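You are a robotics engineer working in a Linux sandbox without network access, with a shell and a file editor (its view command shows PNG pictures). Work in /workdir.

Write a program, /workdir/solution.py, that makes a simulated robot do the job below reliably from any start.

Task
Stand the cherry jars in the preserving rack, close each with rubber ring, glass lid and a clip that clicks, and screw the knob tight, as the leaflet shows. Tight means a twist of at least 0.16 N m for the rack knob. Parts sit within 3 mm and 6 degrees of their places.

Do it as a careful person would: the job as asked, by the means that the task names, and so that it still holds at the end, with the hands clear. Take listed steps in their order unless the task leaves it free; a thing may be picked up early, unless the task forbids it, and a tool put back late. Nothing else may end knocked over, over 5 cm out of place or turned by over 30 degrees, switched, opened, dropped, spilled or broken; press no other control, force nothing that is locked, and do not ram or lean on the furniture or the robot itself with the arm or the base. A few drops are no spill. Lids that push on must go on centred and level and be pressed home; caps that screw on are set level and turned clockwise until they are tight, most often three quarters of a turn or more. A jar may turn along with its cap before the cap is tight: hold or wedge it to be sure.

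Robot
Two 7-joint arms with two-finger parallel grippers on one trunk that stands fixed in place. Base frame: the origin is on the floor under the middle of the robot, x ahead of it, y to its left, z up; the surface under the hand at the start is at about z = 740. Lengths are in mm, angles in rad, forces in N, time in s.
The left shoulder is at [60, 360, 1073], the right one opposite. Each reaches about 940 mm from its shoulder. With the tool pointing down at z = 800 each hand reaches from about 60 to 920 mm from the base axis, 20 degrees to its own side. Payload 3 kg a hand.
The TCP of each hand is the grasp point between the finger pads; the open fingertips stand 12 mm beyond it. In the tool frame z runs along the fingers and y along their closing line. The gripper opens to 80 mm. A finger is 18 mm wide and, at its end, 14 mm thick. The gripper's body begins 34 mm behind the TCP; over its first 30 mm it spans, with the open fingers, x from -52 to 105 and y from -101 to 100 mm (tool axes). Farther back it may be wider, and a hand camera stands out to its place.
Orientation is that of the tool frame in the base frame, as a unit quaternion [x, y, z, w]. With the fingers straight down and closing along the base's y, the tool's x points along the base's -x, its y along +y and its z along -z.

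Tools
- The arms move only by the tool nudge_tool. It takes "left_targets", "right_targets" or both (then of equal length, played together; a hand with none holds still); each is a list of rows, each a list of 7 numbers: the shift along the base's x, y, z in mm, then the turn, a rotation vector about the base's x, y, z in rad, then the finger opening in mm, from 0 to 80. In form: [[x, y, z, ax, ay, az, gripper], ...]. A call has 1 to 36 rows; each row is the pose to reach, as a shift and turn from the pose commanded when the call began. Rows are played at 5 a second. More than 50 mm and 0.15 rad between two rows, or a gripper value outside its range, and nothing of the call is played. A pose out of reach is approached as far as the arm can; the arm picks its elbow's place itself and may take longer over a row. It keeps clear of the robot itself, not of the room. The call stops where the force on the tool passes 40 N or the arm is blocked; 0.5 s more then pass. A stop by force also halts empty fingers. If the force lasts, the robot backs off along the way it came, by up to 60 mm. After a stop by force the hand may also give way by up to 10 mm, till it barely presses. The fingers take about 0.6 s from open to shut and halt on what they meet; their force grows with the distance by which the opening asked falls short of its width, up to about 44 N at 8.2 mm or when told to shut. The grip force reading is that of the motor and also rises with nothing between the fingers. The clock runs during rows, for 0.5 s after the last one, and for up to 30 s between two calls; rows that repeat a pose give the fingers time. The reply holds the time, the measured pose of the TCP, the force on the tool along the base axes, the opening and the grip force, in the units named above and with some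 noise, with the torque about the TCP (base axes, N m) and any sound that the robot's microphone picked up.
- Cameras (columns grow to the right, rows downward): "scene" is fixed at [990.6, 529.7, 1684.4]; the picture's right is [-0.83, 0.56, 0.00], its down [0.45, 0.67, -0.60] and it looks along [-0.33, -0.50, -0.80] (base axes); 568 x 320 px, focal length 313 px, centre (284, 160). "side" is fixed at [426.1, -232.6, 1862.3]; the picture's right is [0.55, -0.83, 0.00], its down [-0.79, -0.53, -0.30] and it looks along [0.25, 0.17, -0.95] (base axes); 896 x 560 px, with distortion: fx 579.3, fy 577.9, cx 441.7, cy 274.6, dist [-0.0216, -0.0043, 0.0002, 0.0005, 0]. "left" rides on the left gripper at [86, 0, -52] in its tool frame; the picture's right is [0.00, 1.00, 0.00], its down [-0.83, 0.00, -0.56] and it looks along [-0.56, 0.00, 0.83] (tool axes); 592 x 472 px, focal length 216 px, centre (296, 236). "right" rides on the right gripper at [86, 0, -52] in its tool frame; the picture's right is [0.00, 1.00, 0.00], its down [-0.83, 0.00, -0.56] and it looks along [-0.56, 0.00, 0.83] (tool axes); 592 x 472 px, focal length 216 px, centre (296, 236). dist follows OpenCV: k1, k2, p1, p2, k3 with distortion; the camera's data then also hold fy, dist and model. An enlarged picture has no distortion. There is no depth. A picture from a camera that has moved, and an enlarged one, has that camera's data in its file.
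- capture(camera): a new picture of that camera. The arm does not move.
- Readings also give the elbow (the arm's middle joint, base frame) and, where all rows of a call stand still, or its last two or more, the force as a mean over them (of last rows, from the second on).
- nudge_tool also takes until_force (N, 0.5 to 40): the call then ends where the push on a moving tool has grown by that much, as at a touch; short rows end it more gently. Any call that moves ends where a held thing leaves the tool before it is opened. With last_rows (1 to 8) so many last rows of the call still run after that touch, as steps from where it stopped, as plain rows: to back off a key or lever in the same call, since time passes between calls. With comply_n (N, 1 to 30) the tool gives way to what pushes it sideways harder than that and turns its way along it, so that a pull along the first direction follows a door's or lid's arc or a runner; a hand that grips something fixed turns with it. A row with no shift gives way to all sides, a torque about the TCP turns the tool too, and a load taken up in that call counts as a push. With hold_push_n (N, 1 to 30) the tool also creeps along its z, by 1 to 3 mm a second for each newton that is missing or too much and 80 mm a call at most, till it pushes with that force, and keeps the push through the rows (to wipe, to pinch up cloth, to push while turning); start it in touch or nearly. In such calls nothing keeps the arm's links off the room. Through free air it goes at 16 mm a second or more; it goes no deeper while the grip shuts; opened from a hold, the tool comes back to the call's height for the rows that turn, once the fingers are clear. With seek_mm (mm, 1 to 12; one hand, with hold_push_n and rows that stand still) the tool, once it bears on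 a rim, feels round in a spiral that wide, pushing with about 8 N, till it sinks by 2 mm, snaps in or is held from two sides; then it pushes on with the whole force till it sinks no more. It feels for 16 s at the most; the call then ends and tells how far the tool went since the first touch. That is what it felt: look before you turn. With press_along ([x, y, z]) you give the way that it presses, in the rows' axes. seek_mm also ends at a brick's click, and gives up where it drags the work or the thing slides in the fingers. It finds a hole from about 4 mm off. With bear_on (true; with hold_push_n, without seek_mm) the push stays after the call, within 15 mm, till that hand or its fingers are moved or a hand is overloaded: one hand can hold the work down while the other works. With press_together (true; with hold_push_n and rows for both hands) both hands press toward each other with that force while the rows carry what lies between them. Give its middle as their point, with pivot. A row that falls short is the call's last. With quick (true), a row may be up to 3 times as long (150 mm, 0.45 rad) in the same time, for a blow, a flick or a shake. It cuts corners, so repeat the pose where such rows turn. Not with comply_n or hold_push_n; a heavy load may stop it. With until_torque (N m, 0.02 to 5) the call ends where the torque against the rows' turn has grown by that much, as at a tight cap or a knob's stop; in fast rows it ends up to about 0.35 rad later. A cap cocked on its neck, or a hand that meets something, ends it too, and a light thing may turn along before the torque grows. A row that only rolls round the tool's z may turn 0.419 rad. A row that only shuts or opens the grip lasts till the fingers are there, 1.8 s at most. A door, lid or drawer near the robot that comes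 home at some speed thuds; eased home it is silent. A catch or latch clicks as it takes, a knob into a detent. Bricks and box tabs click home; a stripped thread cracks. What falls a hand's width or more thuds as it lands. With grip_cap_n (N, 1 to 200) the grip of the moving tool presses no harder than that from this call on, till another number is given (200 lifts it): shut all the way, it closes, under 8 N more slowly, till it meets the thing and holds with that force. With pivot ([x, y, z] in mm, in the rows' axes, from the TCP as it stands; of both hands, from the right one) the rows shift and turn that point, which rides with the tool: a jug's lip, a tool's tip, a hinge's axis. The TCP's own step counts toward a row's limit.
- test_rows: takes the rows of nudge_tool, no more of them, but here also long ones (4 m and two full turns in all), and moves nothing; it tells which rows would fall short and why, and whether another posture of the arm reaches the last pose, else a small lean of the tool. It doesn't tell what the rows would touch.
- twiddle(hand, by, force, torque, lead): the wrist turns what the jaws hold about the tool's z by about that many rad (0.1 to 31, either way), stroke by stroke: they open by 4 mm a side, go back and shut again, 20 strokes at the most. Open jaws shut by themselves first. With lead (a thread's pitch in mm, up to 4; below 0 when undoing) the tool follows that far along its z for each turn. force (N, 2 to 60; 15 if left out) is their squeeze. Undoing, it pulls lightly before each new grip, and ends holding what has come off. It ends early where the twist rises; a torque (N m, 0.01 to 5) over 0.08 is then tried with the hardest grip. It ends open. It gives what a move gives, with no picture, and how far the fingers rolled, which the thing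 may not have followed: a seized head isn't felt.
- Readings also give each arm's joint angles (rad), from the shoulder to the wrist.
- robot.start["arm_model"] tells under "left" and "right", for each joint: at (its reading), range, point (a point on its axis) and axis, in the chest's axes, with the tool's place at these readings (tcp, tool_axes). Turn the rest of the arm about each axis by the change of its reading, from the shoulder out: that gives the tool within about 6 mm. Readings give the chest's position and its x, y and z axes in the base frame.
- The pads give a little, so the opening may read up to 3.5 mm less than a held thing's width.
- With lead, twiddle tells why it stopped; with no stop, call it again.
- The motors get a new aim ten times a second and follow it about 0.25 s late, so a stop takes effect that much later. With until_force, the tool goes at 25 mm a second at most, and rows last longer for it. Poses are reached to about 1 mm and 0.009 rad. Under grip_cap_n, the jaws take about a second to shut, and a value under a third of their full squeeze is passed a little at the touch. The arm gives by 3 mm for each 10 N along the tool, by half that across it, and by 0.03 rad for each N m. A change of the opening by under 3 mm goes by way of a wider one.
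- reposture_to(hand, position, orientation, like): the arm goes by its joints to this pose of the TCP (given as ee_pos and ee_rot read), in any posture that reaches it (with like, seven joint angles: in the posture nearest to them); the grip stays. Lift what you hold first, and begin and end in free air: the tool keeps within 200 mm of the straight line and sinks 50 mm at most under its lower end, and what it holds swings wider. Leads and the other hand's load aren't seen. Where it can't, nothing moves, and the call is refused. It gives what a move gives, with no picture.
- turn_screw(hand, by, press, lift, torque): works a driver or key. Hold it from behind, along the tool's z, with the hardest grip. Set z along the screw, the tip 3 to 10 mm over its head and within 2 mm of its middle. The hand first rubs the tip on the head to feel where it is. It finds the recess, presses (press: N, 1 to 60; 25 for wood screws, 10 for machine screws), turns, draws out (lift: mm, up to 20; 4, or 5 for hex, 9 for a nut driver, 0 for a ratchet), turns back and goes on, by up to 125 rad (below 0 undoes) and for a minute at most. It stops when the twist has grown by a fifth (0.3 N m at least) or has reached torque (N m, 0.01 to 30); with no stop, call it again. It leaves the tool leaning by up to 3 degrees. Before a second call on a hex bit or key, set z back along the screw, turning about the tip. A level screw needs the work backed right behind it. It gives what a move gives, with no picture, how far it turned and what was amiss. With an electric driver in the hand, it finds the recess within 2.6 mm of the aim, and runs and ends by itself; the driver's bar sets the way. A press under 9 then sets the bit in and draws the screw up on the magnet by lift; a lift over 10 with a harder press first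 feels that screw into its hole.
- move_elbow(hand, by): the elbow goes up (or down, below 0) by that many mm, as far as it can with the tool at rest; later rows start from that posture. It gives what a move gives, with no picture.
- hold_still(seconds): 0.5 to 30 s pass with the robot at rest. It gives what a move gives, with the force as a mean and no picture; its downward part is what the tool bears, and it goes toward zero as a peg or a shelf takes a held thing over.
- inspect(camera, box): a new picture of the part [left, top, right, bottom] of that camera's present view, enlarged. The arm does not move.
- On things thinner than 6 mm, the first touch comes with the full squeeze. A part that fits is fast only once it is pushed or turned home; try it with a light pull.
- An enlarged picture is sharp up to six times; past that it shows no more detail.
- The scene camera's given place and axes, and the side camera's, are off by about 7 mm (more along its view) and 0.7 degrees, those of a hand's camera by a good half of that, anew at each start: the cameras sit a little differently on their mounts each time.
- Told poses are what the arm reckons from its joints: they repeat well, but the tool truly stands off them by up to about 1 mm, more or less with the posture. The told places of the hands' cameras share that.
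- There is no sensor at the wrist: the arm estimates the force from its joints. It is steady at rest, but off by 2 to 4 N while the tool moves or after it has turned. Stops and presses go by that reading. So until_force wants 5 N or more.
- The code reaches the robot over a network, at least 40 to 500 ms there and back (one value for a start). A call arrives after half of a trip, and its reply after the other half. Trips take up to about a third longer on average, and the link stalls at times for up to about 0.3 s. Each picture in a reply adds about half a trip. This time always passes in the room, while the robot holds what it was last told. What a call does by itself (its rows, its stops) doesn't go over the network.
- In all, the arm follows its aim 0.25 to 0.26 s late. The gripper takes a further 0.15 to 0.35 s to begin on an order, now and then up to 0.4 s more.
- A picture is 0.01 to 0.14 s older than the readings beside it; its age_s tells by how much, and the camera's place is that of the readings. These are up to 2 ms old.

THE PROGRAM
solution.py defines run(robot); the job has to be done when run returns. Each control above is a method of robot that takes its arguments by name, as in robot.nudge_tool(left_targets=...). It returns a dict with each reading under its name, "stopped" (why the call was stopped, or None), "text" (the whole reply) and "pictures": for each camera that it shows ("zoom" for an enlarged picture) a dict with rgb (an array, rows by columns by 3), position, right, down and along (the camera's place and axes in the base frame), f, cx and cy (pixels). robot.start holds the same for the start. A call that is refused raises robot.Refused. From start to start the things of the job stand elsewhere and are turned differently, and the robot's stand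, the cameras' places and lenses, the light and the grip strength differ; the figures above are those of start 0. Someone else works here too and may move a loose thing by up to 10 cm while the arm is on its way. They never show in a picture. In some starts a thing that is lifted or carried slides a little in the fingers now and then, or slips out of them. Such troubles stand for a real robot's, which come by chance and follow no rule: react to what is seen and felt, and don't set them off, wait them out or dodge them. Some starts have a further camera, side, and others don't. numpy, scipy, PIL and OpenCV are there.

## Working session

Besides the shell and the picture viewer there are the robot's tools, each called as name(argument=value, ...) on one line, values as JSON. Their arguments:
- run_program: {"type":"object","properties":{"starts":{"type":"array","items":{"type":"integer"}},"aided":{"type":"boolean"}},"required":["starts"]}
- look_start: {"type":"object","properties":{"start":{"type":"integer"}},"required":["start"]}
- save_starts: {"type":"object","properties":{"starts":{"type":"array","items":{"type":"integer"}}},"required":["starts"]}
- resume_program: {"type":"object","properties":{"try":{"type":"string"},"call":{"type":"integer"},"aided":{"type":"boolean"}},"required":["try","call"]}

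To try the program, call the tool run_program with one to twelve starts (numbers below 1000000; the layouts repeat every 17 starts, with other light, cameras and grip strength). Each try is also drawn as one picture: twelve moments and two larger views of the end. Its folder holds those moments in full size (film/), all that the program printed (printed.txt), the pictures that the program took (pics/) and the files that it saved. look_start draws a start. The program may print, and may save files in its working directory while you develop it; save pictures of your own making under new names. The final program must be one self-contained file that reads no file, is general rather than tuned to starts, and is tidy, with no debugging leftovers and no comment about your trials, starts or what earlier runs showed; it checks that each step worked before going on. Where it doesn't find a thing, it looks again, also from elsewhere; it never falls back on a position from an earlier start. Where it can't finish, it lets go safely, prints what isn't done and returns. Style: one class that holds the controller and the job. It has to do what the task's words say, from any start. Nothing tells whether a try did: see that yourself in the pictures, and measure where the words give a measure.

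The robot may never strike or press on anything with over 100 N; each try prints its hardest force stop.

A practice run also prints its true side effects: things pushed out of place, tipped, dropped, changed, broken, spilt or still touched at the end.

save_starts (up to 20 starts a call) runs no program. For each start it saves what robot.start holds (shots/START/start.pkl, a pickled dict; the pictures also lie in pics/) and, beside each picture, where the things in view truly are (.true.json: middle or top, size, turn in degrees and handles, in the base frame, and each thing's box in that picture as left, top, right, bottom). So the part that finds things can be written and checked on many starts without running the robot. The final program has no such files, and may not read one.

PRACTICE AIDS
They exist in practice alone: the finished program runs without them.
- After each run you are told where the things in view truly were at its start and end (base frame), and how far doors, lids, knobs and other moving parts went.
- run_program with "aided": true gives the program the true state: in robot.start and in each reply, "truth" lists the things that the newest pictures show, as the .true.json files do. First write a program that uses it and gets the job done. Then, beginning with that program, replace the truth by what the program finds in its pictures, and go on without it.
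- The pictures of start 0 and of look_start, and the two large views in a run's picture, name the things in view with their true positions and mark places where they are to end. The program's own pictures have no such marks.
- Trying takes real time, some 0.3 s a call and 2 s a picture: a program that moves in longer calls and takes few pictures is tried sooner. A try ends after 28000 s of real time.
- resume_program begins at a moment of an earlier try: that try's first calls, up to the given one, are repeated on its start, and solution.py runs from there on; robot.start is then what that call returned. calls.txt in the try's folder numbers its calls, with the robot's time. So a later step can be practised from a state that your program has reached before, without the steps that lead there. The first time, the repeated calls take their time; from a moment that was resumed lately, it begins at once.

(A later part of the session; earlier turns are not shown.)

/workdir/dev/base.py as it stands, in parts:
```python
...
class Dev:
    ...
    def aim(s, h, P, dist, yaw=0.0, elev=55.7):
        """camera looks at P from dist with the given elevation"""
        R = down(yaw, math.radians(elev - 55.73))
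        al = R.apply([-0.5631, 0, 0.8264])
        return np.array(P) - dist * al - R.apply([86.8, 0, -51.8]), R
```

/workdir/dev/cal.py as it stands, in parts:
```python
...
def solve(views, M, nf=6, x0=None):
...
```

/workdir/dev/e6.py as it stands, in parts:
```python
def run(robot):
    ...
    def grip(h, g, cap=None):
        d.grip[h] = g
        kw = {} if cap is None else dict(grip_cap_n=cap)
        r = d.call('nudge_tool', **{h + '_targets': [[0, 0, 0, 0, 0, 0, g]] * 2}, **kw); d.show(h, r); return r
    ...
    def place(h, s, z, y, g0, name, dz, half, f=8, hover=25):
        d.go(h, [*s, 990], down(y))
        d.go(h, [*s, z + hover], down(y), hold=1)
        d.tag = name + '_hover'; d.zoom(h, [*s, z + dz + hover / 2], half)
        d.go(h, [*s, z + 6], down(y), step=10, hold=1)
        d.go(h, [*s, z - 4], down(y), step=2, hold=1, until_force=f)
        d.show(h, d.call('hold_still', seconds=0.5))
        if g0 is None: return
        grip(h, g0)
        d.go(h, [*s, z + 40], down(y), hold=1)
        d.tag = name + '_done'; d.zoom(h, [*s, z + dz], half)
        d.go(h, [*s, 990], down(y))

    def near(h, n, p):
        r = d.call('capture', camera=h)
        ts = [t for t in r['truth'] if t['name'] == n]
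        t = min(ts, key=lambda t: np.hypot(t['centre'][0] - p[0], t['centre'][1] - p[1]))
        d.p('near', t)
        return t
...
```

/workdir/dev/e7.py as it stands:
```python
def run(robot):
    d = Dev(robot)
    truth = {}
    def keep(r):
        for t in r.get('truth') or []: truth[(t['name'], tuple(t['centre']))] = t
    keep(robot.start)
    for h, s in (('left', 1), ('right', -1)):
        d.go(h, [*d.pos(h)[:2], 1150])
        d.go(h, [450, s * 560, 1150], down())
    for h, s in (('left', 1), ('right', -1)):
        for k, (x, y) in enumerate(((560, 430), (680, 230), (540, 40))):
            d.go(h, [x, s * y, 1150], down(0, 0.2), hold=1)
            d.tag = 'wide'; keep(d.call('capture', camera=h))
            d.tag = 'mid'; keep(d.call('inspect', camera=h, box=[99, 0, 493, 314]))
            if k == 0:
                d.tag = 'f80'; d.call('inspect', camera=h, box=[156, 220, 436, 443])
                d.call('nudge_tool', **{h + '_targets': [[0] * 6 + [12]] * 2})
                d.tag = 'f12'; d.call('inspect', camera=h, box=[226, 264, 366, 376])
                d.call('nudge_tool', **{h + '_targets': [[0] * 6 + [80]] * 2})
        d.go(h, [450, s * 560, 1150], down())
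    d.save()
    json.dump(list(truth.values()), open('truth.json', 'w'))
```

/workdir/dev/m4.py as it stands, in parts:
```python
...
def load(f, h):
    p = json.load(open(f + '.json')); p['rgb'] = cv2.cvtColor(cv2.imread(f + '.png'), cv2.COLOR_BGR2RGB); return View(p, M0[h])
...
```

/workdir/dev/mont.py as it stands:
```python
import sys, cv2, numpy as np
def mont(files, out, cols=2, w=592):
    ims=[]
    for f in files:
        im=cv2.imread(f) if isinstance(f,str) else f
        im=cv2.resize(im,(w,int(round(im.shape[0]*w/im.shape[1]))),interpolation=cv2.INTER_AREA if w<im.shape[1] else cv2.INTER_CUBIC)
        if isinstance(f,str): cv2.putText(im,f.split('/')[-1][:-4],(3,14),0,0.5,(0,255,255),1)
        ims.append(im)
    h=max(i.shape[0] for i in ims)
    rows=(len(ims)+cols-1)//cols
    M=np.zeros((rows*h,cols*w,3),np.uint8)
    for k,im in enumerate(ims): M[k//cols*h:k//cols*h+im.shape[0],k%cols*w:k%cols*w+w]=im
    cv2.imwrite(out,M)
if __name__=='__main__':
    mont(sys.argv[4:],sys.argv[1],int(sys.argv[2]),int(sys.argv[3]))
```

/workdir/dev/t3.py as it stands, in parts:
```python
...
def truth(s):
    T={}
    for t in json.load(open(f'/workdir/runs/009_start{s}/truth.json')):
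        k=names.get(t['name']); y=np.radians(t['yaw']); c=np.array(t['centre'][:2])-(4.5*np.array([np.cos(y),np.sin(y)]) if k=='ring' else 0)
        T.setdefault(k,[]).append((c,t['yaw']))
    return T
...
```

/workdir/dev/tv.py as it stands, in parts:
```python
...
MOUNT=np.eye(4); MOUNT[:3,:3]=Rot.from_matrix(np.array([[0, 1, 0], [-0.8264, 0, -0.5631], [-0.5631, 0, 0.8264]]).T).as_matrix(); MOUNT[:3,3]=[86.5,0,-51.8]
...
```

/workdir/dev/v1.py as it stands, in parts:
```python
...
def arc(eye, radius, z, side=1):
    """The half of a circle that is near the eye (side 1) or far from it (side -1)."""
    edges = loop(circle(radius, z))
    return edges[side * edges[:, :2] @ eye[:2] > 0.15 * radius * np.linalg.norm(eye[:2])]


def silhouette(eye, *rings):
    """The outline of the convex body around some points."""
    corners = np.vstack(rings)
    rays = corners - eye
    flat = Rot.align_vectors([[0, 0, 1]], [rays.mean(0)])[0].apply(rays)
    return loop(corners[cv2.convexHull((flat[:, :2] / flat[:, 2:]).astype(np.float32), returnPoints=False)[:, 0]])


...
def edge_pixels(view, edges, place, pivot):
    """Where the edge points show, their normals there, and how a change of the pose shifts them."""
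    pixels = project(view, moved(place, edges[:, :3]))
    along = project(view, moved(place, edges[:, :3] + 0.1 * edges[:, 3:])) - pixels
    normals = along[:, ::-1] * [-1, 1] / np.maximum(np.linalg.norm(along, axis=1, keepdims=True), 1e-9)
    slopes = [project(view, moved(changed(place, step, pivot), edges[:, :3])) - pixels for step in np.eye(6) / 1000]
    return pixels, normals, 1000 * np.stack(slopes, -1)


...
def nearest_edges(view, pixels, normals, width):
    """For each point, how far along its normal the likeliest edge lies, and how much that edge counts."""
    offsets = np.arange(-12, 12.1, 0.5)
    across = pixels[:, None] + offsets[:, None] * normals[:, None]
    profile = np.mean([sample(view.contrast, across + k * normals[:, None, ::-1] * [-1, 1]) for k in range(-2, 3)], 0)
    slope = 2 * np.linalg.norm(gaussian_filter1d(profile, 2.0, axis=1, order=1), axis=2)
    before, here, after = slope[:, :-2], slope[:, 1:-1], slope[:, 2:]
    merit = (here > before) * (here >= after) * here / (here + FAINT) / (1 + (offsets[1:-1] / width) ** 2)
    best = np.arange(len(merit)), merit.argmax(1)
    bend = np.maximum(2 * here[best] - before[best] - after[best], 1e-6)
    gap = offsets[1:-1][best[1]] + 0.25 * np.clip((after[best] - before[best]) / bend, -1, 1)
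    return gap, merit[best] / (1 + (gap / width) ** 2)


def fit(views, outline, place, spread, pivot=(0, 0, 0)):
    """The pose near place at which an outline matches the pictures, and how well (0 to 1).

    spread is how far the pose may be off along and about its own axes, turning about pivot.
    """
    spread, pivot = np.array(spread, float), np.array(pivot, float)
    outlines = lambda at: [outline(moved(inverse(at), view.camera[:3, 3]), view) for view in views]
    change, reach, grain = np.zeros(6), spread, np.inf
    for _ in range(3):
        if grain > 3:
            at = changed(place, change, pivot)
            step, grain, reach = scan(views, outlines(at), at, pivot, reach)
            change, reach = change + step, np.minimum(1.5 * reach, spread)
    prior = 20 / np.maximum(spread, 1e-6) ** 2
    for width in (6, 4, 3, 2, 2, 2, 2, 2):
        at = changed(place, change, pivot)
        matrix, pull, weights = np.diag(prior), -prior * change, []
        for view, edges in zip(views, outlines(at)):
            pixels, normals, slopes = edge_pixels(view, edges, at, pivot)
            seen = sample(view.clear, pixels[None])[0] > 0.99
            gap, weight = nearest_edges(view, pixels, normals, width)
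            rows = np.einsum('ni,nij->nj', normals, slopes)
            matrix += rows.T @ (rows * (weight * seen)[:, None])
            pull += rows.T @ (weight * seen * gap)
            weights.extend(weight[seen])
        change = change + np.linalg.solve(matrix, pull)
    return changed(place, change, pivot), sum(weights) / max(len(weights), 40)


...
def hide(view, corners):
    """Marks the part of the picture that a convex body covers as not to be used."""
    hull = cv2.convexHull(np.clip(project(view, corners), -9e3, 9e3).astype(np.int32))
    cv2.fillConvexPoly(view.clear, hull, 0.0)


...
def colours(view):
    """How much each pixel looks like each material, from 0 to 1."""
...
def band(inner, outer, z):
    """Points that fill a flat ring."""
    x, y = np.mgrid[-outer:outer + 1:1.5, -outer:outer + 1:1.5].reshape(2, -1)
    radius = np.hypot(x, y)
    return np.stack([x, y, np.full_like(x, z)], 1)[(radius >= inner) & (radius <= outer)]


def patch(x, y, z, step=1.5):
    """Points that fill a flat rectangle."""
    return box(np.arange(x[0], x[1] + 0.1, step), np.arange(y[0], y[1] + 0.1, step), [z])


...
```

```bash
cd /workdir; python3 - <<'E'
import pickle
s=pickle.load(open('shots/3/start.pkl','rb'))
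print(s.keys()); print({k:v for k,v in s['pictures']['left'].items() if k!='rgb'}); print(s['left_ee_pos'],s['left_ee_rot'])
import numpy as np
for n in range(17):
    s=pickle.load(open(f'shots/{n}/start.pkl','rb')); print(n,s['left_ee_pos'],s['left_ee_rot'],s['right_ee_pos'],s['chest position'],s['left_grip_width'],list(s['pictures']))
p=pickle.load(open('runs/009_start3/pics.pkl','rb'))[1]; print({k:v for k,v in p.items() if k!='rgb'})
E
grep -n "zoom" runs/008_start0/log.txt | head -2 | cut -c1-700; sed -n 1,12p runs/008_start0/calls.txt
```

```text
dict_keys(['stopped', 'text', 't', 'left_ee_pos', 'left_ee_rot', 'left_contact_force', 'left_ft_torque', 'left_grip_width', 'left_gripper_force', 'left_joint angles', 'left_elbow', 'right_ee_pos', 'right_ee_rot', 'right_contact_force', 'right_ft_torque', 'right_grip_width', 'right_gripper_force', 'right_joint angles', 'right_elbow', 'chest position', 'chest axes', 'pictures', 'arm_model'])
{'position': array([ 489.9,  227.4, 1083.5]), 'right': array([-9.e-04,  1.e+00, -7.e-04]), 'down': array([0.8263, 0.0012, 0.5632]), 'along': array([ 5.632e-01, -1.000e-04, -8.263e-01]), 'f': 216.4, 'cx': 296.0, 'cy': 236.0, 'age_s': 0.019}
[575.6, 227.8, 1032.0] [0.0, 1.0, 0.0, 0.0]
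0 [583.5, 236.3, 1069.5] [0.0, 1.0, 0.0, 0.0] [637.3, -220.9, 1033.6] [0.0, -0.2, 1073.0] 80.1 ['scene', 'right', 'left', 'side']
1 [632.7, 166.6, 980.0] [0.0, 1.0, 0.0, 0.0] [435.1, -292.6, 1002.1] [0.2, 0.0, 1072.9] 80.0 ['scene', 'right', 'left', 'side']
2 [569.0, 190.9, 1061.4] [0.0, 1.0, 0.0, 0.0] [428.0, -337.9, 1035.4] [0.1, -0.1, 1073.0] 79.9 ['scene', 'right', 'left', 'side']
3 [575.6, 227.8, 1032.0] [0.0, 1.0, 0.0, 0.0] [508.5, -264.0, 1028.0] [-0.0, 0.0, 1072.8] 80.1 ['scene', 'right', 'left', 'side']
4 [504.3, 105.0, 1022.4] [0.001, 1.0, 0.001, 0.0] [546.3, -366.7, 1042.8] [-0.1, -0.0, 1072.9] 80.0 ['scene', 'right', 'left', 'side']
5 [490.6, 246.7, 1079.8] [0.001, 1.0, 0.001, 0.0] [566.0, -263.7, 980.9] [-0.2, -0.0, 1073.0] 80.0 ['scene', 'right', 'left', 'side']
6 [407.6, 49.0, 1064.7] [0.0, 1.0, 0.0, 0.0] [450.0, -306.7, 1083.4] [0.1, -0.0, 1073.1] 80.0 ['scene', 'right', 'left', 'side']
7 [667.7, 139.5, 1049.7] [0.0, 1.0, 0.0, 0.0] [485.4, -347.2, 1082.7] [-0.0, -0.1, 1073.0] 80.2 ['scene', 'right', 'left', 'side']
8 [565.4, 37.1, 1078.4] [0.0, 1.0, 0.0, 0.0] [478.3, -347.6, 1005.2] [0.2, -0.0, 1073.2] 79.9 ['scene', 'right', 'left', 'side']
9 [526.2, 119.6, 1000.7] [0.0, 1.0, -0.001, 0.0] [497.3, -378.2, 1053.5] [-0.0, 0.0, 1073.1] 80.0 ['scene', 'right', 'left', 'side']
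10 [673.7, 28.1, 1003.5] [0.0, 1.0, 0.0, 0.0] [387.2, -373.6, 1021.6] [-0.0, 0.2, 1072.9] 80.1 ['scene', 'right', 'left', 'side']
11 [555.2, 204.3, 1007.1] [0.0, 1.0, 0.0, 0.0] [546.7, -233.6, 999.8] [-0.0, 0.1, 1073.1] 79.9 ['scene', 'right', 'left', 'side']
12 [621.9, 276.9, 999.5] [0.0, 1.0, 0.0, 0.0] [621.2, -223.9, 1016.0] [-0.1, 0.1, 1073.0] 80.0 ['scene', 'right', 'left', 'side']
13 [619.5, 189.9, 1043.9] [0.001, 1.0, 0.0, 0.0] [470.2, -248.9, 1014.5] [-0.0, 0.0, 1072.8] 80.0 ['scene', 'right', 'left', 'side']
14 [608.1, 191.9, 983.0] [0.0, 1.0, 0.0, 0.0] [568.1, -278.0, 1063.6] [0.1, -0.1, 1073.0] 80.0 ['scene', 'right', 'left', 'side']
15 [508.5, 326.0, 1081.1] [-0.004, 1.0, -0.003, -0.001] [661.5, -157.7, 979.7] [0.0, -0.1, 1073.3] 79.9 ['scene', 'right', 'left', 'side']
16 [626.8, 148.7, 1003.9] [0.0, 1.0, 0.0, 0.0] [530.4, -274.8, 985.0] [-0.0, 0.1, 1073.1] 80.0 ['scene', 'right', 'left', 'side']
{'position': array([ 486.8,  429.5, 1218.5]), 'right': array([-2.9e-03,  1.0e+00, -8.0e-04]), 'down': array([0.923 , 0.003 , 0.3849]), 'along': array([ 3.849e-01,  4.000e-04, -9.230e-01]), 'f': 325.1, 'cx': 296.0, 'cy': 354.6, 'age_s': 0.019, 'call': 7, 'hand': 'left', 'tag': 'mid', 'ee': [560.4, 429.6, 1150.4], 'q': [-0.001, 0.995, 0.0, -0.102], 'w': 80.1, 'joints': [0.021, -0.045, -0.145, 1.881, -0.031, 1.506, -0.117]}
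11:11 zoom right [np.float64(743.1986495880813), np.float64(-36.39650724930998), 837.5] 2.63 times; it has an f, cx and cy of its own
17:17 zoom right [np.float64(743.1986495880813), np.float64(-36.39650724930998), 825] 3.10 times; it has an f, cx and cy of its own
1 2.8 s nudge_tool
2 3.8 s nudge_tool
3 5.7 s nudge_tool
4 7.3 s nudge_tool
5 8.6 s nudge_tool
6 11.3 s nudge_tool
7 13.0 s nudge_tool
8 16.6 s nudge_tool
9 18.2 s nudge_tool
10 18.4 s inspect
11 19.9 s nudge_tool
12 21.8 s nudge_tool
```

```bash
cd /workdir/dev; df -h /workdir | tail -1; cat > core.py <<'E'
"""Stands four cherry jars in the preserving rack, closes them and screws the knob tight.

Lengths are in mm and angles in rad. A pose is a 4 x 4 matrix. A part's own frame has its origin
under the middle of its foot and z up; a clip's x runs along it, a ring's x toward its tab.
"""
import itertools
import math
from types import SimpleNamespace as Record

import cv2
import numpy as np
from numpy.linalg import inv, norm
from scipy.ndimage import gaussian_filter1d
from scipy.spatial.transform import Rotation

TABLE = 740.0
TABLE_HALF = np.array([359.0, 649.0])
RAILS = 16.0                      # height of the rails on which the rings lie
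CLEAR = TABLE + 165               # nothing but the leaflet stands this high
SIDES = {'left': 1, 'right': -1}
STATIONS = ((540, 430), (680, 230), (520, 40))
STEPS = ('jar', 'ring', 'lid', 'clip', 'knob')
FAINT = 0.03                      # contrast per pixel of an edge that counts half

# tips and pads: heights above the part's foot of the fingertips and of the pads' bearing, in the grip
# seated: height of its foot above the table when in place; rim: height of the edge that it must pass on the way
PARTS = {
    'jar': Record(radius=28, height=81, tips=46, pads=55, width=51, opening=70, force=30, seated=4, rim=17),
    'ring': Record(radius=28, height=3, tips=-1, pads=1.5, width=54.5, opening=61, force=15, seated=76, rim=85),
    'lid': Record(radius=28, height=12, tips=2, pads=7, width=55, opening=70, force=20, seated=79, rim=85),
    'clip': Record(radius=33, height=43, tips=32.5, pads=38, width=13.5, opening=28, force=40, seated=64.5, rim=91),
    'knob': Record(radius=17, height=43, tips=19, pads=28, width=32.5, opening=52, force=30, seated=134.5, rim=147),
    'rack': Record(radius=100, height=147, tips=112, pads=122, width=9, opening=40, force=40),
}


# ---------------------------------------------------------------------------------------- poses

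def pose(position=(0, 0, 0), turn=(0, 0, 0)):
    matrix = np.eye(4)
    matrix[:3, :3] = Rotation.from_rotvec(turn).as_matrix()
    matrix[:3, 3] = position
    return matrix


def upright(x, y, z, yaw=0.0):
    return pose((x, y, z), (0, 0, yaw))


def hand_pose(x, y, z, yaw=0.0, pitch=0.0):
    """The tool pointing down; a pitch below 0 leans it back toward its camera."""
    return upright(x, y, z, yaw) @ pose(turn=(0, np.pi + pitch, 0))


def raised(matrix, by):
    return pose((0, 0, by)) @ matrix


def moved(matrix, points):
    return np.asarray(points, float) @ matrix[:3, :3].T + matrix[:3, 3]


def turn_of(matrix):
    return Rotation.from_matrix(matrix[:3, :3]).as_rotvec()


def yaw_of(matrix):
    return math.atan2(-matrix[0, 1], matrix[1, 1])


def tilt_of(matrix):
    return math.acos(min(1.0, abs(matrix[2, 2])))


def apart(a, b):
    return norm(a[:2, 3] - b[:2, 3])


def between(a, b, share):
    """A pose on the way from a to b. The yaw never passes the back, where the wrist has its stop."""
    first, last = (upright(*matrix[:3, 3], yaw_of(matrix)) for matrix in (a, b))
    lean = inv(first) @ a
    frame = upright(*(a[:3, 3] + share * (b[:3, 3] - a[:3, 3])), yaw_of(a) + share * (yaw_of(b) - yaw_of(a)))
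    return frame @ pose(turn=share * turn_of(inv(last) @ b @ inv(lean))) @ lean


def changed(place, change, pivot):
    return place @ pose(pivot + change[:3], change[3:]) @ pose(-pivot)


# ---------------------------------------------------------------------------------------- shapes

def box(x, y, z):
    return np.array(list(itertools.product(x, y, z)), float)


def circle(radius, z, corners=48):
    angle = (np.arange(corners) + 0.5) * 2 * np.pi / corners
    return np.stack([radius * np.cos(angle), radius * np.sin(angle), np.full(corners, z)], 1)


def band(inner, outer, z):
    """Points that fill a flat ring."""
    points = patch((-outer, outer), (-outer, outer), z)
    radius = norm(points[:, :2], axis=1)
    return points[(radius >= inner) & (radius <= outer)]


def patch(x, y, z, step=1.5):
    """Points that fill a flat rectangle."""
    return box(np.arange(x[0], x[1] + 0.1, step), np.arange(y[0], y[1] + 0.1, step), [z])


def frame(half, z):
    """Points along the sides of a rectangle."""
    points = patch((-half[0], half[0]), (-half[1], half[1]), z, 6)
    return points[(np.abs(points[:, :2]) > half - 20).any(1)]


def hull_of(kind):
    part = PARTS[kind]
    if kind == 'clip':
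        return box((-33, -11, 11, 33), (-6, 6), (0, part.height))
    if kind == 'knob':
        return np.vstack([circle(9, 0, 16), circle(part.radius, 20, 16), circle(part.radius, part.height, 16)])
    return np.vstack([circle(part.radius, 0, 16), circle(part.radius, part.height, 16)])


def finger_points(opening):
    depths = np.vstack([box((-9, 9), (0, 7, 15), (-5, 12)), box((-10, 10), (14, 28), [-22])])
    return np.vstack([(depths + [0, opening / 2, 0]) * [1, side, 1] for side in (-1, 1)])


SEATS = circle(65, 0, 4)
LEAFLET = np.vstack([box((-3, 208), (-216, 216), [0]), box([102], (-216, 216), [294])])
LEAFLET_SLOPE = 0.36
HAND_BODY = np.vstack([patch((-21, 21), (-101, 102), -34, 10.5), patch((-52, -28), (-16, 16), -48, 8), patch((68, 105), (-24, 24), -42, 12),
                       box((-30, 30), (-101, 101), [-90]), *[circle(55, z, 16) for z in (-110, -190, -260)]])


# An outline is a list of edge points with their directions, in the part's frame, as seen from an eye.

def line(a, b):
    a, b = np.array(a, float), np.array(b, float)
    count = max(1, round(norm(b - a)))
    share = (np.arange(count)[:, None] + 0.5) / count
    return np.hstack([a + share * (b - a), np.tile((b - a) / norm(b - a), (count, 1))])


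def chain(corners):
    return np.vstack([line(a, b) for a, b in zip(corners, corners[1:])])


def loop(corners):
    return chain([*corners, corners[0]])


def arc(eye, radius, z, side=1):
    """The half of a circle that is near the eye (side 1) or far from it (side -1)."""
    edges = loop(circle(radius, z))
    return edges[side * edges[:, :2] @ eye[:2] >= 0.15 * radius * norm(eye[:2])]


def silhouette(eye, *rings):
    """The outline of the convex body around some points."""
    corners = np.vstack(rings)
    rays = corners - eye
    flat = Rotation.align_vectors([[0, 0, 1]], [rays.mean(0)])[0].apply(rays)
    return loop(corners[cv2.convexHull((flat[:, :2] / flat[:, 2:]).astype(np.float32), returnPoints=False)[:, 0]])


def finger_outline(eye, view):
    edges = []
    for side in (-1, 1):
        y = lambda depth: side * (view.opening / 2 + depth)
        edges += [line((8.56, y(9.63), 8), (8.56, y(9.63), -3.8)), line((8.56, y(14.65), 7), (8.56, y(14.65), -3.8)),
                  line((7, y(3), 12), (7, y(12.6), 12)), line((-8.56, y(2.5), -4.84), (-8.56, y(8.1), -4.84))]
    return np.vstack(edges)


def jar_outline(eye, view):
    return np.vstack([silhouette(eye, circle(22.5, 3), circle(22.5, 65.5), circle(18, 69.5)),
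                      silhouette(eye, circle(23, 0), circle(26, 3), circle(26, 66.5)),
                      silhouette(eye, circle(28, 66.5), circle(28, 72)),
                      silhouette(eye, circle(21.5, 72), circle(21.5, 78.5), circle(19.7, 81)),
                      arc(eye, 22.5, 65.5), loop(circle(18, 69.5)), loop(circle(18.5, 81))])


def ring_outline(eye, view):
    return np.vstack([silhouette(eye, circle(27.25, 0), circle(27.25, 3)), arc(eye, 22.15, 3), arc(eye, 22.15, 0, -1)])


def lid_outline(eye, view):
    return silhouette(eye, circle(28, 0), circle(28, 11), circle(27, 12))


def clip_outline(eye, view):
    half = [(7.5, 43), (7.5, 28.7), (14, 28.7), (30.6, 32.5), (30.6, 5), (33, 0)]
    shape = [(-x, z) for x, z in half[::-1]] + half
    return np.vstack([chain([(x, y, z) for x, z in shape]) for y in (-6, 6)]
                     + [line((x, -6, z), (x, 6, z)) for x, z in shape if z > 30])


def knob_outline(eye, view):
    return np.vstack([silhouette(eye, circle(9.7, 14, 8), circle(17.25, 20.3, 8), circle(17.25, 37, 8), circle(12.4, 43, 8)),
                      loop(circle(12.4, 43, 8)), arc(eye, 9, 0)])


def stud_outline(eye, view):
    return np.vstack([silhouette(eye, circle(8, 130), circle(8, 134.5)), loop(circle(3, 147)),
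                      silhouette(eye, circle(4, 134.5), circle(4, 146), circle(3, 147))])


def collar_outline(eye, view):
    return np.vstack([silhouette(eye, circle(30.2, 4), circle(30.2, 16.8)), arc(eye, 28.8, 16.8), arc(eye, 26.5, 4, -1)])


def rack_outline(eye, view):
    return np.vstack([silhouette(eye, circle(100, 0), circle(100, 4))]
                     + [collar_outline(eye - seat, view) + [*seat, 0, 0, 0] for seat in SEATS])


OUTLINES = {'jar': jar_outline, 'ring': ring_outline, 'lid': lid_outline, 'clip': clip_outline, 'knob': knob_outline,
            'rack': rack_outline, 'stud': stud_outline}


# A pattern is a colour, points that have it, points beside them that lack it, and the turns to try in degrees.

def clip_points(y):
    return [patch((-30, -9), y, 30), patch((9, 30), y, 30), patch((-6, 6), y, 42), patch((-30, -30), y, 14), patch((30, 30), y, 14)]


def leaflet_points(y):
    return [patch((LEAFLET_SLOPE * z - 3, LEAFLET_SLOPE * z + 3), y, z, 3) for z in (20, 80, 140, 200)]


PATTERNS = {
    'table': ('wood', [frame(TABLE_HALF - 3, 0)], [frame(TABLE_HALF + 23, 0)], [0]),
    'leaflet': ('grey', leaflet_points((-205, 205)) + [patch((3, 12), (-205, 205), 0, 3)],
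                leaflet_points((-260, -220)) + leaflet_points((220, 260)) + [patch((-12, -3), (-205, 205), 0, 3)], range(-20, 21, 2)),
    'rack': ('grey', [band(70, 98, 4)], [band(103, 120, 4)], [0]),
    'jar': ('cherry', [band(0, 21, z) for z in (10, 35, 60)], [band(32, 42, z) for z in (10, 60)], [0]),
    'ring': ('rubber', [band(22.5, 27, 2)], [band(0, 18, 2), band(31, 36, 2)], [0]),
    'lid': ('green', [band(0, 26, 8)], [band(32, 40, 8)], [0]),
    'clip': ('grey', clip_points((-3, 3)), clip_points((-16, -12)) + clip_points((12, 16))
             + [patch((-46, -40), (-6, 6), 30), patch((40, 46), (-6, 6), 30)], range(0, 180, 10)),
    'knob': ('brown', [band(0, 14, z) for z in (22, 38)], [band(23, 32, 30)], [0]),
}


# ---------------------------------------------------------------------------------------- pictures

def project(view, points, place=np.eye(4)):
    seen = moved(inv(view.camera) @ place, points)
    return view.centre + view.f * seen[..., :2] / np.maximum(seen[..., 2:], 1.0)


def sample(image, pixels):
    return cv2.remap(image, np.clip(pixels, -9e3, 9e3).astype(np.float32), None, cv2.INTER_LINEAR)


def hide(view, points, place):
    """Marks the part of the picture that a convex body covers as not to be used."""
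    corners = np.clip(project(view, points, place), -9e3, 9e3).astype(np.int32)
    cv2.fillConvexPoly(view.clear, cv2.convexHull(corners), 0.0)


def hide_gripper(view):
    hide(view, box((-22, 22), (-101, 101), (-60, -33)), view.tool)
    for side in (-1, 1):
        y = lambda *depths: [side * (view.opening / 2 + depth) for depth in depths]
        hide(view, box((-9, 9), y(0, 15.3), (-6, 12.5)), view.tool)
        hide(view, np.vstack([box((-10, 10), y(7, 18), [-4]), box((-10, 10), y(12, 29), (-34, -20))]), view.tool)


def chroma(rgb):
    logs = np.log(rgb.astype(np.float32) + 8)
    return logs[..., ::2] - logs[..., 1:2]


def develop(view, wood):
    """Adds what edges are found in, and how much each pixel looks like each material, given the table's colour."""
    r, g, b = cv2.split(view.rgb.astype(np.float32))
    light = (r + g + b) / 3
    channels = np.dstack([light, 2 * (r - math.exp(wood[0]) * g), 2 * (b - math.exp(wood[1]) * g)])
    view.contrast = channels / (cv2.GaussianBlur(light, (0, 0), 12) + 30)[..., None]
    red, blue = cv2.split(chroma(cv2.GaussianBlur(view.rgb, (0, 0), 0.6)) - wood)
    ramp = lambda value, none, full: np.clip((value - none) / (full - none), 0, 1).astype(np.float32)
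    view.colours = {
        'wood': ramp(np.abs(red), 0.16, 0.06) * ramp(np.abs(blue), 0.22, 0.1),
        'green': ramp(red + blue, -0.1, -0.28),
        'grey': ramp(blue - red, 0.02, 0.32) * ramp(red + blue, -0.25, -0.15) * ramp(red, 0.06, 0),
        'cherry': ramp(red + 2 * blue, 0.25, 0.6) * ramp(red, 0.05, 0.2) * ramp(blue, -0.05, 0.08) * ramp(g, 85, 55),
        'rubber': ramp(red, 0.25, 0.7) * ramp(r, 45, 90),
        'brown': ramp(red - 0.5 * blue, 0.1, 0.4) * ramp(red - 3 * blue, -0.1, 0.1) * ramp(red, 1.1, 0.8),
    }


def search(views, kind, low, high, count, foot=0.0):
    """The places (score, pose) in an area where the pictures best show a kind of thing."""
    colour, inside, outside, turns = PATTERNS[kind]
    inside, outside = np.vstack(inside), np.vstack(outside)
    points = np.vstack([inside, outside])
    weights = np.r_[np.full(len(inside), 1 / len(inside)), np.full(len(outside), -1 / len(outside))]
    size = norm(points[:, :2], axis=1).max()
    cell = 3.0 if size < 150 else 6.0
    rim = int(size / cell) + 2
    x, y = np.meshgrid(*[np.arange(a - rim * cell, b + rim * cell, cell) for a, b in zip(low, high)], indexing='ij')
    scores = np.zeros((len(turns), *x.shape))
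    for z in np.unique(points[:, 2]):
        spots, total, trust = np.dstack([x, y, np.full_like(x, TABLE + foot + z)]), 0.0, 1e-6
        for view in views:
            pixels, rays = project(view, spots), spots - view.camera[:3, 3]
            weight = sample(view.clear, pixels) * (rays[..., 2] / norm(rays, axis=2)) ** 4
            total, trust = total + weight * sample(view.colours[colour], pixels), trust + weight
        layer, level = (total / trust).astype(np.float32), points[:, 2] == z
        for score, turn in zip(scores, turns):
            cells = np.round(moved(upright(0, 0, 0, math.radians(turn)), points[level])[:, :2] / cell).astype(int) + rim
            kernel = np.zeros((2 * rim + 1,) * 2, np.float32)
            np.add.at(kernel, tuple(cells.T), weights[level])
            score += cv2.filter2D(layer, -1, kernel)
    x, y, score, best = (values[rim:-rim, rim:-rim] for values in (x, y, scores.max(0), scores.argmax(0)))
    found = []
    while len(found) < count and score.max() > 0.15:
        at = np.unravel_index(score.argmax(), score.shape)
        found.append((float(score[at]), upright(x[at], y[at], TABLE + foot, math.radians(turns[best[at]]))))
        score[np.hypot(x - x[at], y - y[at]) < max(45, 0.8 * size)] = 0
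    return found


def edge_pixels(view, edges, place, pivot):
    """Where the edge points show, their normals there, and how a change of the pose shifts them."""
    pixels = project(view, edges[:, :3], place)
    along = project(view, edges[:, :3] + 0.1 * edges[:, 3:], place) - pixels
    normals = along[:, ::-1] * [-1, 1] / np.maximum(norm(along, axis=1, keepdims=True), 1e-9)
    slopes = [project(view, edges[:, :3], changed(place, step, pivot)) - pixels for step in np.eye(6) / 1000]
    return pixels, normals, 1000 * np.stack(slopes, -1)


def scan(views, outlines, place, pivot, reach):
    """The change of the pose within reach that lays the most edge points on edges, and the grid's steps."""
    outlines = [edges[::len(edges) // 300 + 1] for edges in outlines]
    sights = [edge_pixels(view, edges, place, pivot) for view, edges in zip(views, outlines)]
    speed = np.max([np.median(norm(slopes, axis=1), axis=0) for _, _, slopes in sights], 0)
    grain = 2.0
    while np.prod(2 * np.round(reach * speed / grain) + 1) > 12000:
        grain *= 1.2
    counts = np.round(reach * speed / grain).astype(int)
    steps = reach / np.maximum(counts, 1)
    grid = np.stack(np.meshgrid(*[np.arange(-n, n + 1) for n in counts]), -1).reshape(-1, 6) * steps
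    turns, score = Rotation.from_rotvec(grid[:, 3:]).as_matrix(), np.zeros(len(grid))
    for view, edges, (_, normals, _) in zip(views, outlines, sights):
        smooth = cv2.GaussianBlur(view.contrast, (0, 0), 1.3)
        gx, gy = (cv2.Sobel(smooth, -1, dx, 1 - dx, scale=1 / 8) for dx in (1, 0))
        sector = np.round(np.arctan2(normals[:, 1], normals[:, 0]) * 12 / np.pi).astype(int) % 12
        for k in np.unique(sector):
            c, s = math.cos(k * np.pi / 12), math.sin(k * np.pi / 12)
            strength = np.maximum(norm(c * gx + s * gy, axis=2) - 1.5 * norm(c * gy - s * gx, axis=2), 0)
            strength = cv2.dilate(strength / (strength + FAINT) * view.clear, np.ones((2 * int(grain / 2) + 1,) * 2))
            points = (edges[sector == k, :3] - pivot) @ turns.transpose(0, 2, 1) + pivot + grid[:, None, :3]
            score += sample(cv2.GaussianBlur(strength, (0, 0), grain / 3), project(view, points, place)).sum(1)
    return grid[score.argmax()], grain, steps


def nearest_edges(view, pixels, normals, width):
    """For each point, how far along its normal the likeliest edge lies, and how much that edge counts."""
    offsets = np.arange(-12, 12.1, 0.5)
    across = pixels[:, None] + offsets[:, None] * normals[:, None]
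    profile = np.mean([sample(view.contrast, across + k * normals[:, None, ::-1] * [-1, 1]) for k in range(-2, 3)], 0)
    slope = 2 * norm(gaussian_filter1d(profile, 2.0, axis=1, order=1), axis=2)
    before, here, after = slope[:, :-2], slope[:, 1:-1], slope[:, 2:]
    merit = (here > before) * (here >= after) * here / (here + FAINT) / (1 + (offsets[1:-1] / width) ** 2)
    best = np.arange(len(merit)), merit.argmax(1)
    bend = np.maximum(2 * here[best] - before[best] - after[best], 1e-6)
    gap = offsets[1:-1][best[1]] + 0.25 * np.clip((after[best] - before[best]) / bend, -1, 1)
    return gap, merit[best] / (1 + (gap / width) ** 2)


def fit(views, outline, place, spread, pivot=(0, 0, 0)):
    """How well (0 to 1) and at which pose near place an outline matches the pictures.

    spread is how far the pose may be off along and about its own axes, turning about pivot.
    """
    spread, pivot = np.array(spread, float), np.array(pivot, float)
    outlines = lambda at: [outline(moved(inv(at), view.camera[:3, 3]), view) for view in views]
    change, reach = np.zeros(6), spread
    for _ in range(3):
        at = changed(place, change, pivot)
        step, grain, reach = scan(views, outlines(at), at, pivot, reach)
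        change, reach = change + step, np.minimum(1.5 * reach, spread)
        if grain < 3:
            break
    prior = 20 / np.maximum(spread, 1e-6) ** 2
    for width in (6, 4, 3, 2, 2, 2, 2, 2):
        at = changed(place, change, pivot)
        matrix, pull, weights = np.diag(prior), -prior * change, []
        for view, edges in zip(views, outlines(at)):
            pixels, normals, slopes = edge_pixels(view, edges, at, pivot)
            seen = sample(view.clear, pixels[None])[0] > 0.99
            gap, weight = nearest_edges(view, pixels, normals, width)
            rows = np.einsum('ni,nij->nj', normals, slopes)
            matrix += rows.T @ (rows * (weight * seen)[:, None])
            pull += rows.T @ (weight * seen * gap)
            weights.extend(weight[seen])
        change = change + np.linalg.solve(matrix, pull)
    return float(sum(weights) / max(len(weights), 40)), changed(place, change, pivot)


def colour_share(view, kind, place):
    """How much of a part's own colour shows where it is thought to be."""
    colour, inside, _, _ = PATTERNS[kind]
    pixels = project(view, np.vstack(inside), place)[None]
    seen = sample(view.clear, pixels)
    return float((sample(view.colours[colour], pixels) * seen).sum() / max(seen.sum(), 1))


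def toward_tab(view, place):
    """A ring's pose, turned so that its x points to the tab."""
    spots = circle(32, 3, 72)
    red = sample(view.colours['rubber'], project(view, spots, place)[None])[0]
    x, y, _ = spots[gaussian_filter1d(red, 1.5, mode='wrap').argmax()]
    return place @ upright(0, 0, 0, math.atan2(y, x))


def camera_pose(picture):
    axes = np.array([picture['right'], picture['down'], picture['along']]).T
    return pose(picture['position'], Rotation.from_matrix(axes).as_rotvec())


# ---------------------------------------------------------------------------------------- the job

class Canner:
    """Moves the two hands, finds the parts with the hand cameras and does the leaflet's steps.

    A step that goes wrong raises RuntimeError; the hand then frees itself, the table is looked over again
    and the step is repeated.
    """

    def __init__(self, robot):
        self.robot, self.reading = robot, robot.start
        self.aim = {hand: self.tool(hand) for hand in SIDES}
        self.opening = {hand: 80.0 for hand in SIDES}
        self.told_mount = {hand: inv(self.tool(hand)) @ camera_pose(robot.start['pictures'][hand]) for hand in SIDES}
        self.mount = dict(self.told_mount)
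        self.wood = {hand: np.array([0.2, -0.3], np.float32) for hand in SIDES}
        self.hand = None              # the hand at work; the other one is parked
        self.load = None              # what that hand holds: its kind and its pose in the tool's frame
        self.table = self.leaflet = self.rack = None
        self.board = []               # places along the rails of the rings' board
        self.loose = {kind: [] for kind in STEPS}
        self.layers = [0, 0, 0, 0]    # how many of the steps are done at each seat
        self.tight = False

    # ------------------------------------------------------------------ moving

    def tool(self, hand=None):
        hand = hand or self.hand
        return pose(self.reading[hand + '_ee_pos'], Rotation.from_quat(self.reading[hand + '_ee_rot']).as_rotvec())

    def width(self):
        return self.reading[self.hand + '_grip_width']

    def nudge(self, rows, **options):
        self.reading = self.robot.nudge_tool(**{self.hand + '_targets': [[float(v) for v in row] for row in rows]}, **options)

    def move(self, target, step=45.0, guard=None):
        """Goes straight to a pose, or as far as a touch of guard newtons. Tells whether it got there."""
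        start = self.aim[self.hand]
        turn = abs(yaw_of(target) - yaw_of(start)) + math.acos(min(1.0, target[:3, 2] @ start[:3, 2]))
        count = math.ceil(max(norm(target[:3, 3] - start[:3, 3]) / step, turn / 0.13, 1))
        if count > 20:
            return self.move(between(start, target, 0.5), step, guard) and self.move(target, step, guard)
        way = [between(start, target, (i + 1) / count) for i in range(count)] + [target]
        self.nudge([[*(at[:3, 3] - start[:3, 3]), *turn_of(at @ inv(start)), self.opening[self.hand]] for at in way],
                   **({'until_force': guard} if guard else {}))
        reached = self.tool()
        # Small misses are mostly play in the joints, so only half of one is carried into the next move.
        exact = not self.reading['stopped'] and norm(reached[:3, 3] - target[:3, 3]) < 4 and norm(turn_of(inv(target) @ reached)) < 0.03
        self.aim[self.hand] = between(target, reached, 0.5) if exact else reached
        return not self.reading['stopped']

    def go(self, target, step=45.0, guard=None):
        if not self.move(target, step, guard):
            raise RuntimeError('the hand was stopped: ' + self.reading['stopped'])

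    def grip(self, opening, force=None):
        self.opening[self.hand] = opening
        self.nudge([[0, 0, 0, 0, 0, 0, opening]] * 2, **({'grip_cap_n': force} if force else {}))

    def bulk(self):
        """Points on the hand and its load, in the tool's frame."""
        held = [moved(self.load.place, hull_of(self.load.kind))] if self.load else []
        return np.vstack([HAND_BODY, finger_points(80), *held])

    def above(self, tool):
        """The pose over this one at which the hand and its load pass over the parts."""
        return raised(tool, max(0.0, CLEAR - moved(tool, self.bulk())[:, 2].min()))

    def rise(self):
        if self.above(self.tool())[2, 3] > self.tool()[2, 3] + 3:
            self.go(self.above(self.aim[self.hand]), 30)

    def travel(self, target):
        """Goes up and across to above a pose, round the front of the leaflet if that is in the way."""
        self.rise()
        start, end, bulk = self.aim[self.hand], self.above(target), self.bulk()
        for back in (0, 60, 120, 180, 240):
            turns = [pose((-np.clip(at[0, 3] - 450, 0, back), 0, 0)) @ at for at in (start, end)]
            way = [between(*turns, share) for share in np.linspace(0, 1, 25)]
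            if self.leaflet is None or min(self.leaflet_gap(moved(at, bulk)) for at in way) > 20:
                break
        for at in (turns if back else []) + [end]:
            self.go(at, 35 if self.load else 45)

    def park(self):
        self.travel(hand_pose(450, 560 * SIDES[self.hand], 1150))

    def use(self, hand):
        if hand != self.hand:
            self.park()
            self.hand = hand

    # ------------------------------------------------------------------ looking

    def look(self, points=None):
        """A picture from the working hand's camera, enlarged around some points if they are given."""
        if points is None:
            picture = self.robot.capture(camera=self.hand)['pictures'][self.hand]
        else:
            whole = self.robot.start['pictures'][self.hand]
            size = np.array(whole['rgb'].shape[1::-1])
            lens = Record(camera=self.tool() @ self.mount[self.hand], f=whole['f'], centre=np.array([whole['cx'], whole['cy']]))
            pixels = np.clip(project(lens, points), 0, size)
            half = size / 2 * np.clip(((np.ptp(pixels, axis=0) + 8) / size).max(), 0.17, 0.98)
            middle = np.clip((pixels.min(0) + pixels.max(0)) / 2, half, size - half)
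            picture = self.robot.inspect(camera=self.hand, box=[int(v) for v in (*(middle - half), *(middle + half))])['pictures']['zoom']
        tool = camera_pose(picture) @ inv(self.told_mount[self.hand])
        view = Record(rgb=picture['rgb'], f=picture['f'], centre=np.array([picture['cx'], picture['cy']]) - 0.5, tool=tool,
                      camera=tool @ self.mount[self.hand], opening=self.width(), clear=np.zeros(picture['rgb'].shape[:2], np.float32))
        view.clear[4:-4, 4:-4] = 1
        develop(view, self.wood[self.hand])
        return view

    def look_at(self, kind, place, margin):
        view = self.look(np.vstack([moved(place, hull_of(kind)) + shift for shift in circle(margin, 0, 4)]))
        hide_gripper(view)
        return view

    def calibrate(self):
        """Finds where the camera truly sits on the hand from how it shows the fingers."""
        for x, y in STATIONS:
            self.travel(hand_pose(x, y * SIDES[self.hand], 1150, 0, 0.2))
            views = []
            for opening in (14, 70):
                self.grip(opening)
                views.append(self.look(moved(self.tool(), box((-15, 15), (-opening / 2 - 28, opening / 2 + 28), (-12, 22)))))
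                views[-1].camera, views[-1].opening = self.mount[self.hand], opening
            _, fingers = fit(views, finger_outline, np.eye(4), (15, 15, 15, 0, 0, 0))
            match, fingers = fit(views, finger_outline, fingers, (1, 1, 1, 0.008, 0.008, 0.008))
            if match > 0.45:
                self.mount[self.hand] = inv(fingers) @ self.mount[self.hand]
                return
        raise RuntimeError(f'the {self.hand} camera does not show the fingers')

    def overview(self, hand, shift):
        """Pictures of the table from high above, developed with the table's colour as they show it."""
        self.use(hand)
        views, spots, shades = [], patch((480, 900), (-450, 450), TABLE, 8), []
        for x, y in STATIONS:
            self.travel(hand_pose(x + shift[0], y * SIDES[hand] + shift[1], 1150, 0, 0.2))
            views.append(self.look())
            hide_gripper(views[-1])
            pixels = project(views[-1], spots)[None]
            shades.append(chroma(sample(views[-1].rgb, pixels))[sample(views[-1].clear, pixels) > 0.99])
        self.wood[hand] = np.median(np.vstack(shades), 0)
        for view in views:
            develop(view, self.wood[hand])
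        return views

    def survey(self, attempt=0):
        """Finds the table, the leaflet, the rack and the loose parts. Each attempt looks from other places."""
        shift = (0, 0) if attempt == 0 else 45 * np.array([math.cos(2.4 * attempt), math.sin(2.4 * attempt)])
        hands = sorted(SIDES, key=lambda hand: hand != self.hand)
        views = [view for hand in hands for view in self.overview(hand, shift)]

        def best(kind, low, high):
            found = search(views, kind, low, high, 1)
            if not found:
                raise RuntimeError(f'the {kind} is not in sight')
            return found[0][1]

        self.leaflet = best('leaflet', (600, -450), (1150, 450))
        for view in views:
            hide(view, LEAFLET, self.leaflet)
        self.table = best('table', (550, -250), (950, 250))
        low, high = self.table[:2, 3] - TABLE_HALF + 15, self.table[:2, 3] + TABLE_HALF - 15
        self.find_rack(views, best('rack', low, high))
        for view in views:
            hide(view, np.vstack([circle(102, 0), circle(102 if any(self.layers) else 50, 110 if any(self.layers) else 17)]), self.rack)
            hide(view, np.vstack([circle(9, 0), circle(9, 150)]), self.rack)
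        taken = [(self.rack, 100)]
        for kind in ('lid', 'ring', 'jar', 'clip', 'knob'):
            found = [item for foot in ((RAILS, 0) if kind == 'ring' else (0,)) for item in search(views, kind, low, high, 12, foot)]
            self.loose[kind] = []
            for _, place in sorted(found, key=lambda item: -item[0]):
                if len(self.loose[kind]) < len(self.open_seats(kind)) and all(apart(place, other) > room for other, room in taken):
                    self.loose[kind].append(place)
                    taken.append((place, PARTS[kind].radius + 12))
        on_rails = [place for place in self.loose['ring'] if place[2, 3] > TABLE]
        if len(on_rails) >= max(2, len(self.board)):
            along = np.linalg.svd([place[:2, 3] - on_rails[0][:2, 3] for place in on_rails])[2][0]
            self.board = [upright(*place[:3, 3], math.atan2(-along[0], along[1])) for place in on_rails]

    def find_rack(self, views, near):
        views = sorted(views, key=lambda view: apart(view.camera, near))[:2]
        yaw = 0.0 if self.rack is None else yaw_of(self.rack)
        self.rack = max((fit(views, rack_outline, upright(*near[:3, 3], yaw + turn), (8, 8, 0, 0, 0, 0.14))
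                         for turn in np.radians(range(-37, 45, 15))), key=lambda item: item[0])[1]

    # ------------------------------------------------------------------ planning

    def open_seats(self, kind):
        if kind == 'knob':
            return [] if self.tight else [0]
        return [seat for seat, layers in enumerate(self.layers) if layers <= STEPS.index(kind)]

    def seat_pose(self, kind, seat, rack=None):
        rack = self.rack if rack is None else rack
        return rack @ pose((0, 0, PARTS[kind].seated) + (0 if kind == 'knob' else SEATS[seat]))

    def pillars(self, without=None):
        """All that stands on the table as upright cylinders (x, y, radius, top), but for what stands at one place."""
        things = [(self.rack, 100, 17), (self.rack, 8, 147)] + [(place, 48, 0) for place in self.board]
        things += [(self.rack @ pose(seat), 30, (0, 85, 85, 91, 108)[layers]) for seat, layers in zip(SEATS, self.layers)]
        for kind, places in self.loose.items():
            spots, radius = ([-23, 0, 23], 12) if kind == 'clip' else ([0], PARTS[kind].radius)
            things += [(place @ pose((x, 0, 0)), radius, PARTS[kind].height) for place in places for x in spots
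                       if without is None or apart(place, without) > 20]
        return np.array([(*place[:2, 3], radius, place[2, 3] + height) for place, radius, height in things
                         if without is None or apart(place, without) > 5])

    def leaflet_gap(self, points):
        x, y, z = moved(inv(self.leaflet), points).T
        return np.max([LEAFLET_SLOPE * z - x, np.abs(y) - LEAFLET[:, 1].max(), z - LEAFLET[:, 2].max()], 0).min()

    def gap(self, points, pillars):
        beside = norm(points[:, None, :2] - pillars[:, :2], axis=2) - pillars[:, 2]
        return min(np.maximum(beside, points[:, 2:] - pillars[:, 3]).min(), self.leaflet_gap(points))

    def effort(self, hand, tool, opening, pillars):
        """How awkward a pose is for a hand, or infinity if it is out of reach or too near something."""
        arm = tool[:3, 3] - (60, 360 * SIDES[hand], 1073)
        flange = arm - 207 * tool[:3, 2]
        along = flange @ tool[:3, 2]
        stretch = math.hypot(along, math.sqrt(flange @ flange - along ** 2) - 88)
        twist = abs(yaw_of(tool) - math.atan2(arm[1], arm[0]))
        if stretch > 706 or norm(flange[:2]) < 280 or twist > 1.8:
            return math.inf
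        body = moved(tool, HAND_BODY)
        gap = min(self.gap(np.vstack([body, moved(tool, finger_points(opening))]), pillars), body[:, 2].min() - TABLE - 8)
        if gap < 3:
            return math.inf
        return 10 * twist ** 2 + 100 * tilt_of(tool) + 0.15 * max(0, 22 - gap) ** 2 + 0.4 * max(0, stretch - 670)

    def hold_pose(self, kind, place, yaw, pitch=0.0):
        """The tool's pose when it grips an upright part."""
        part = PARTS[kind]
        tips = part.tips if kind != 'ring' or place[2, 3] > TABLE + 5 else 0.3
        height = tips + 12 * math.cos(pitch) + 7 * abs(math.sin(pitch))
        tool = hand_pose(*place[:2, 3], place[2, 3] + part.pads, yaw, pitch)
        return tool @ pose((0, 0, (part.pads - height) / math.cos(pitch)))

    def grasps(self, hand, kind, place, any_way=False):
        """The ways (effort, tool pose) to grip a part: those from which it can be fitted, or any way at all."""
        yaw, pillars = yaw_of(place), self.pillars(place)
        if kind == 'clip':
            yaws = yaw + np.radians([90, 270] + [0, 180] * any_way)
        elif kind == 'knob':
            yaws = yaw + np.radians(range(0, 360, 45))
        elif kind == 'ring' and place[2, 3] > TABLE + 5 and self.board:
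            yaws, pillars = yaw_of(self.board[0]) + np.radians([0, 180]), pillars[pillars[:, 3] > TABLE + RAILS + 4]
        elif kind == 'ring':
            yaws = yaw + np.radians([-20, 0, 20, 160, 180, 200])
        else:
            yaws = np.radians(range(0, 360, 10))
        pitches = (0, -0.12, -0.24, -0.34, -0.44, 0.2, 0.4) if any_way else (0,)
        tools = [self.hold_pose(kind, place, yaw, pitch) for yaw in yaws for pitch in pitches]
        return self.ranked(hand, tools, PARTS[kind].opening, pillars)

    def fittings(self, hand, kind, seat, rack=None):
        """The ways (effort, tool pose) to hold a part at its seat. Clips all lie the same way, across the rings' tabs."""
        place = self.seat_pose(kind, seat, rack)
        turns = (0, 180) if kind in ('ring', 'clip') else range(0, 360, 90)
        tools = [self.hold_pose(kind, place, yaw_of(place) + math.radians(turn)) for turn in turns]
        return self.ranked(hand, tools, PARTS[kind].width + 8, self.pillars(place if rack is None else self.rack))

    def ranked(self, hand, tools, opening, pillars):
        ways = [(self.effort(hand, tool, opening, pillars), tool) for tool in tools]
        return sorted((way for way in ways if way[0] < math.inf), key=lambda way: way[0])

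    def plan(self, kind):
        """The best (hand, part, grasp, seat) by which one hand can take a part to its seat, or None."""
        seats = {hand: {seat: ways[0][0] for seat in self.open_seats(kind) if (ways := self.fittings(hand, kind, seat))} for hand in SIDES}
        parts = {hand: {i: ways[0] for i, place in enumerate(self.loose[kind]) if (ways := self.grasps(hand, kind, place))} for hand in SIDES}
        choices = []
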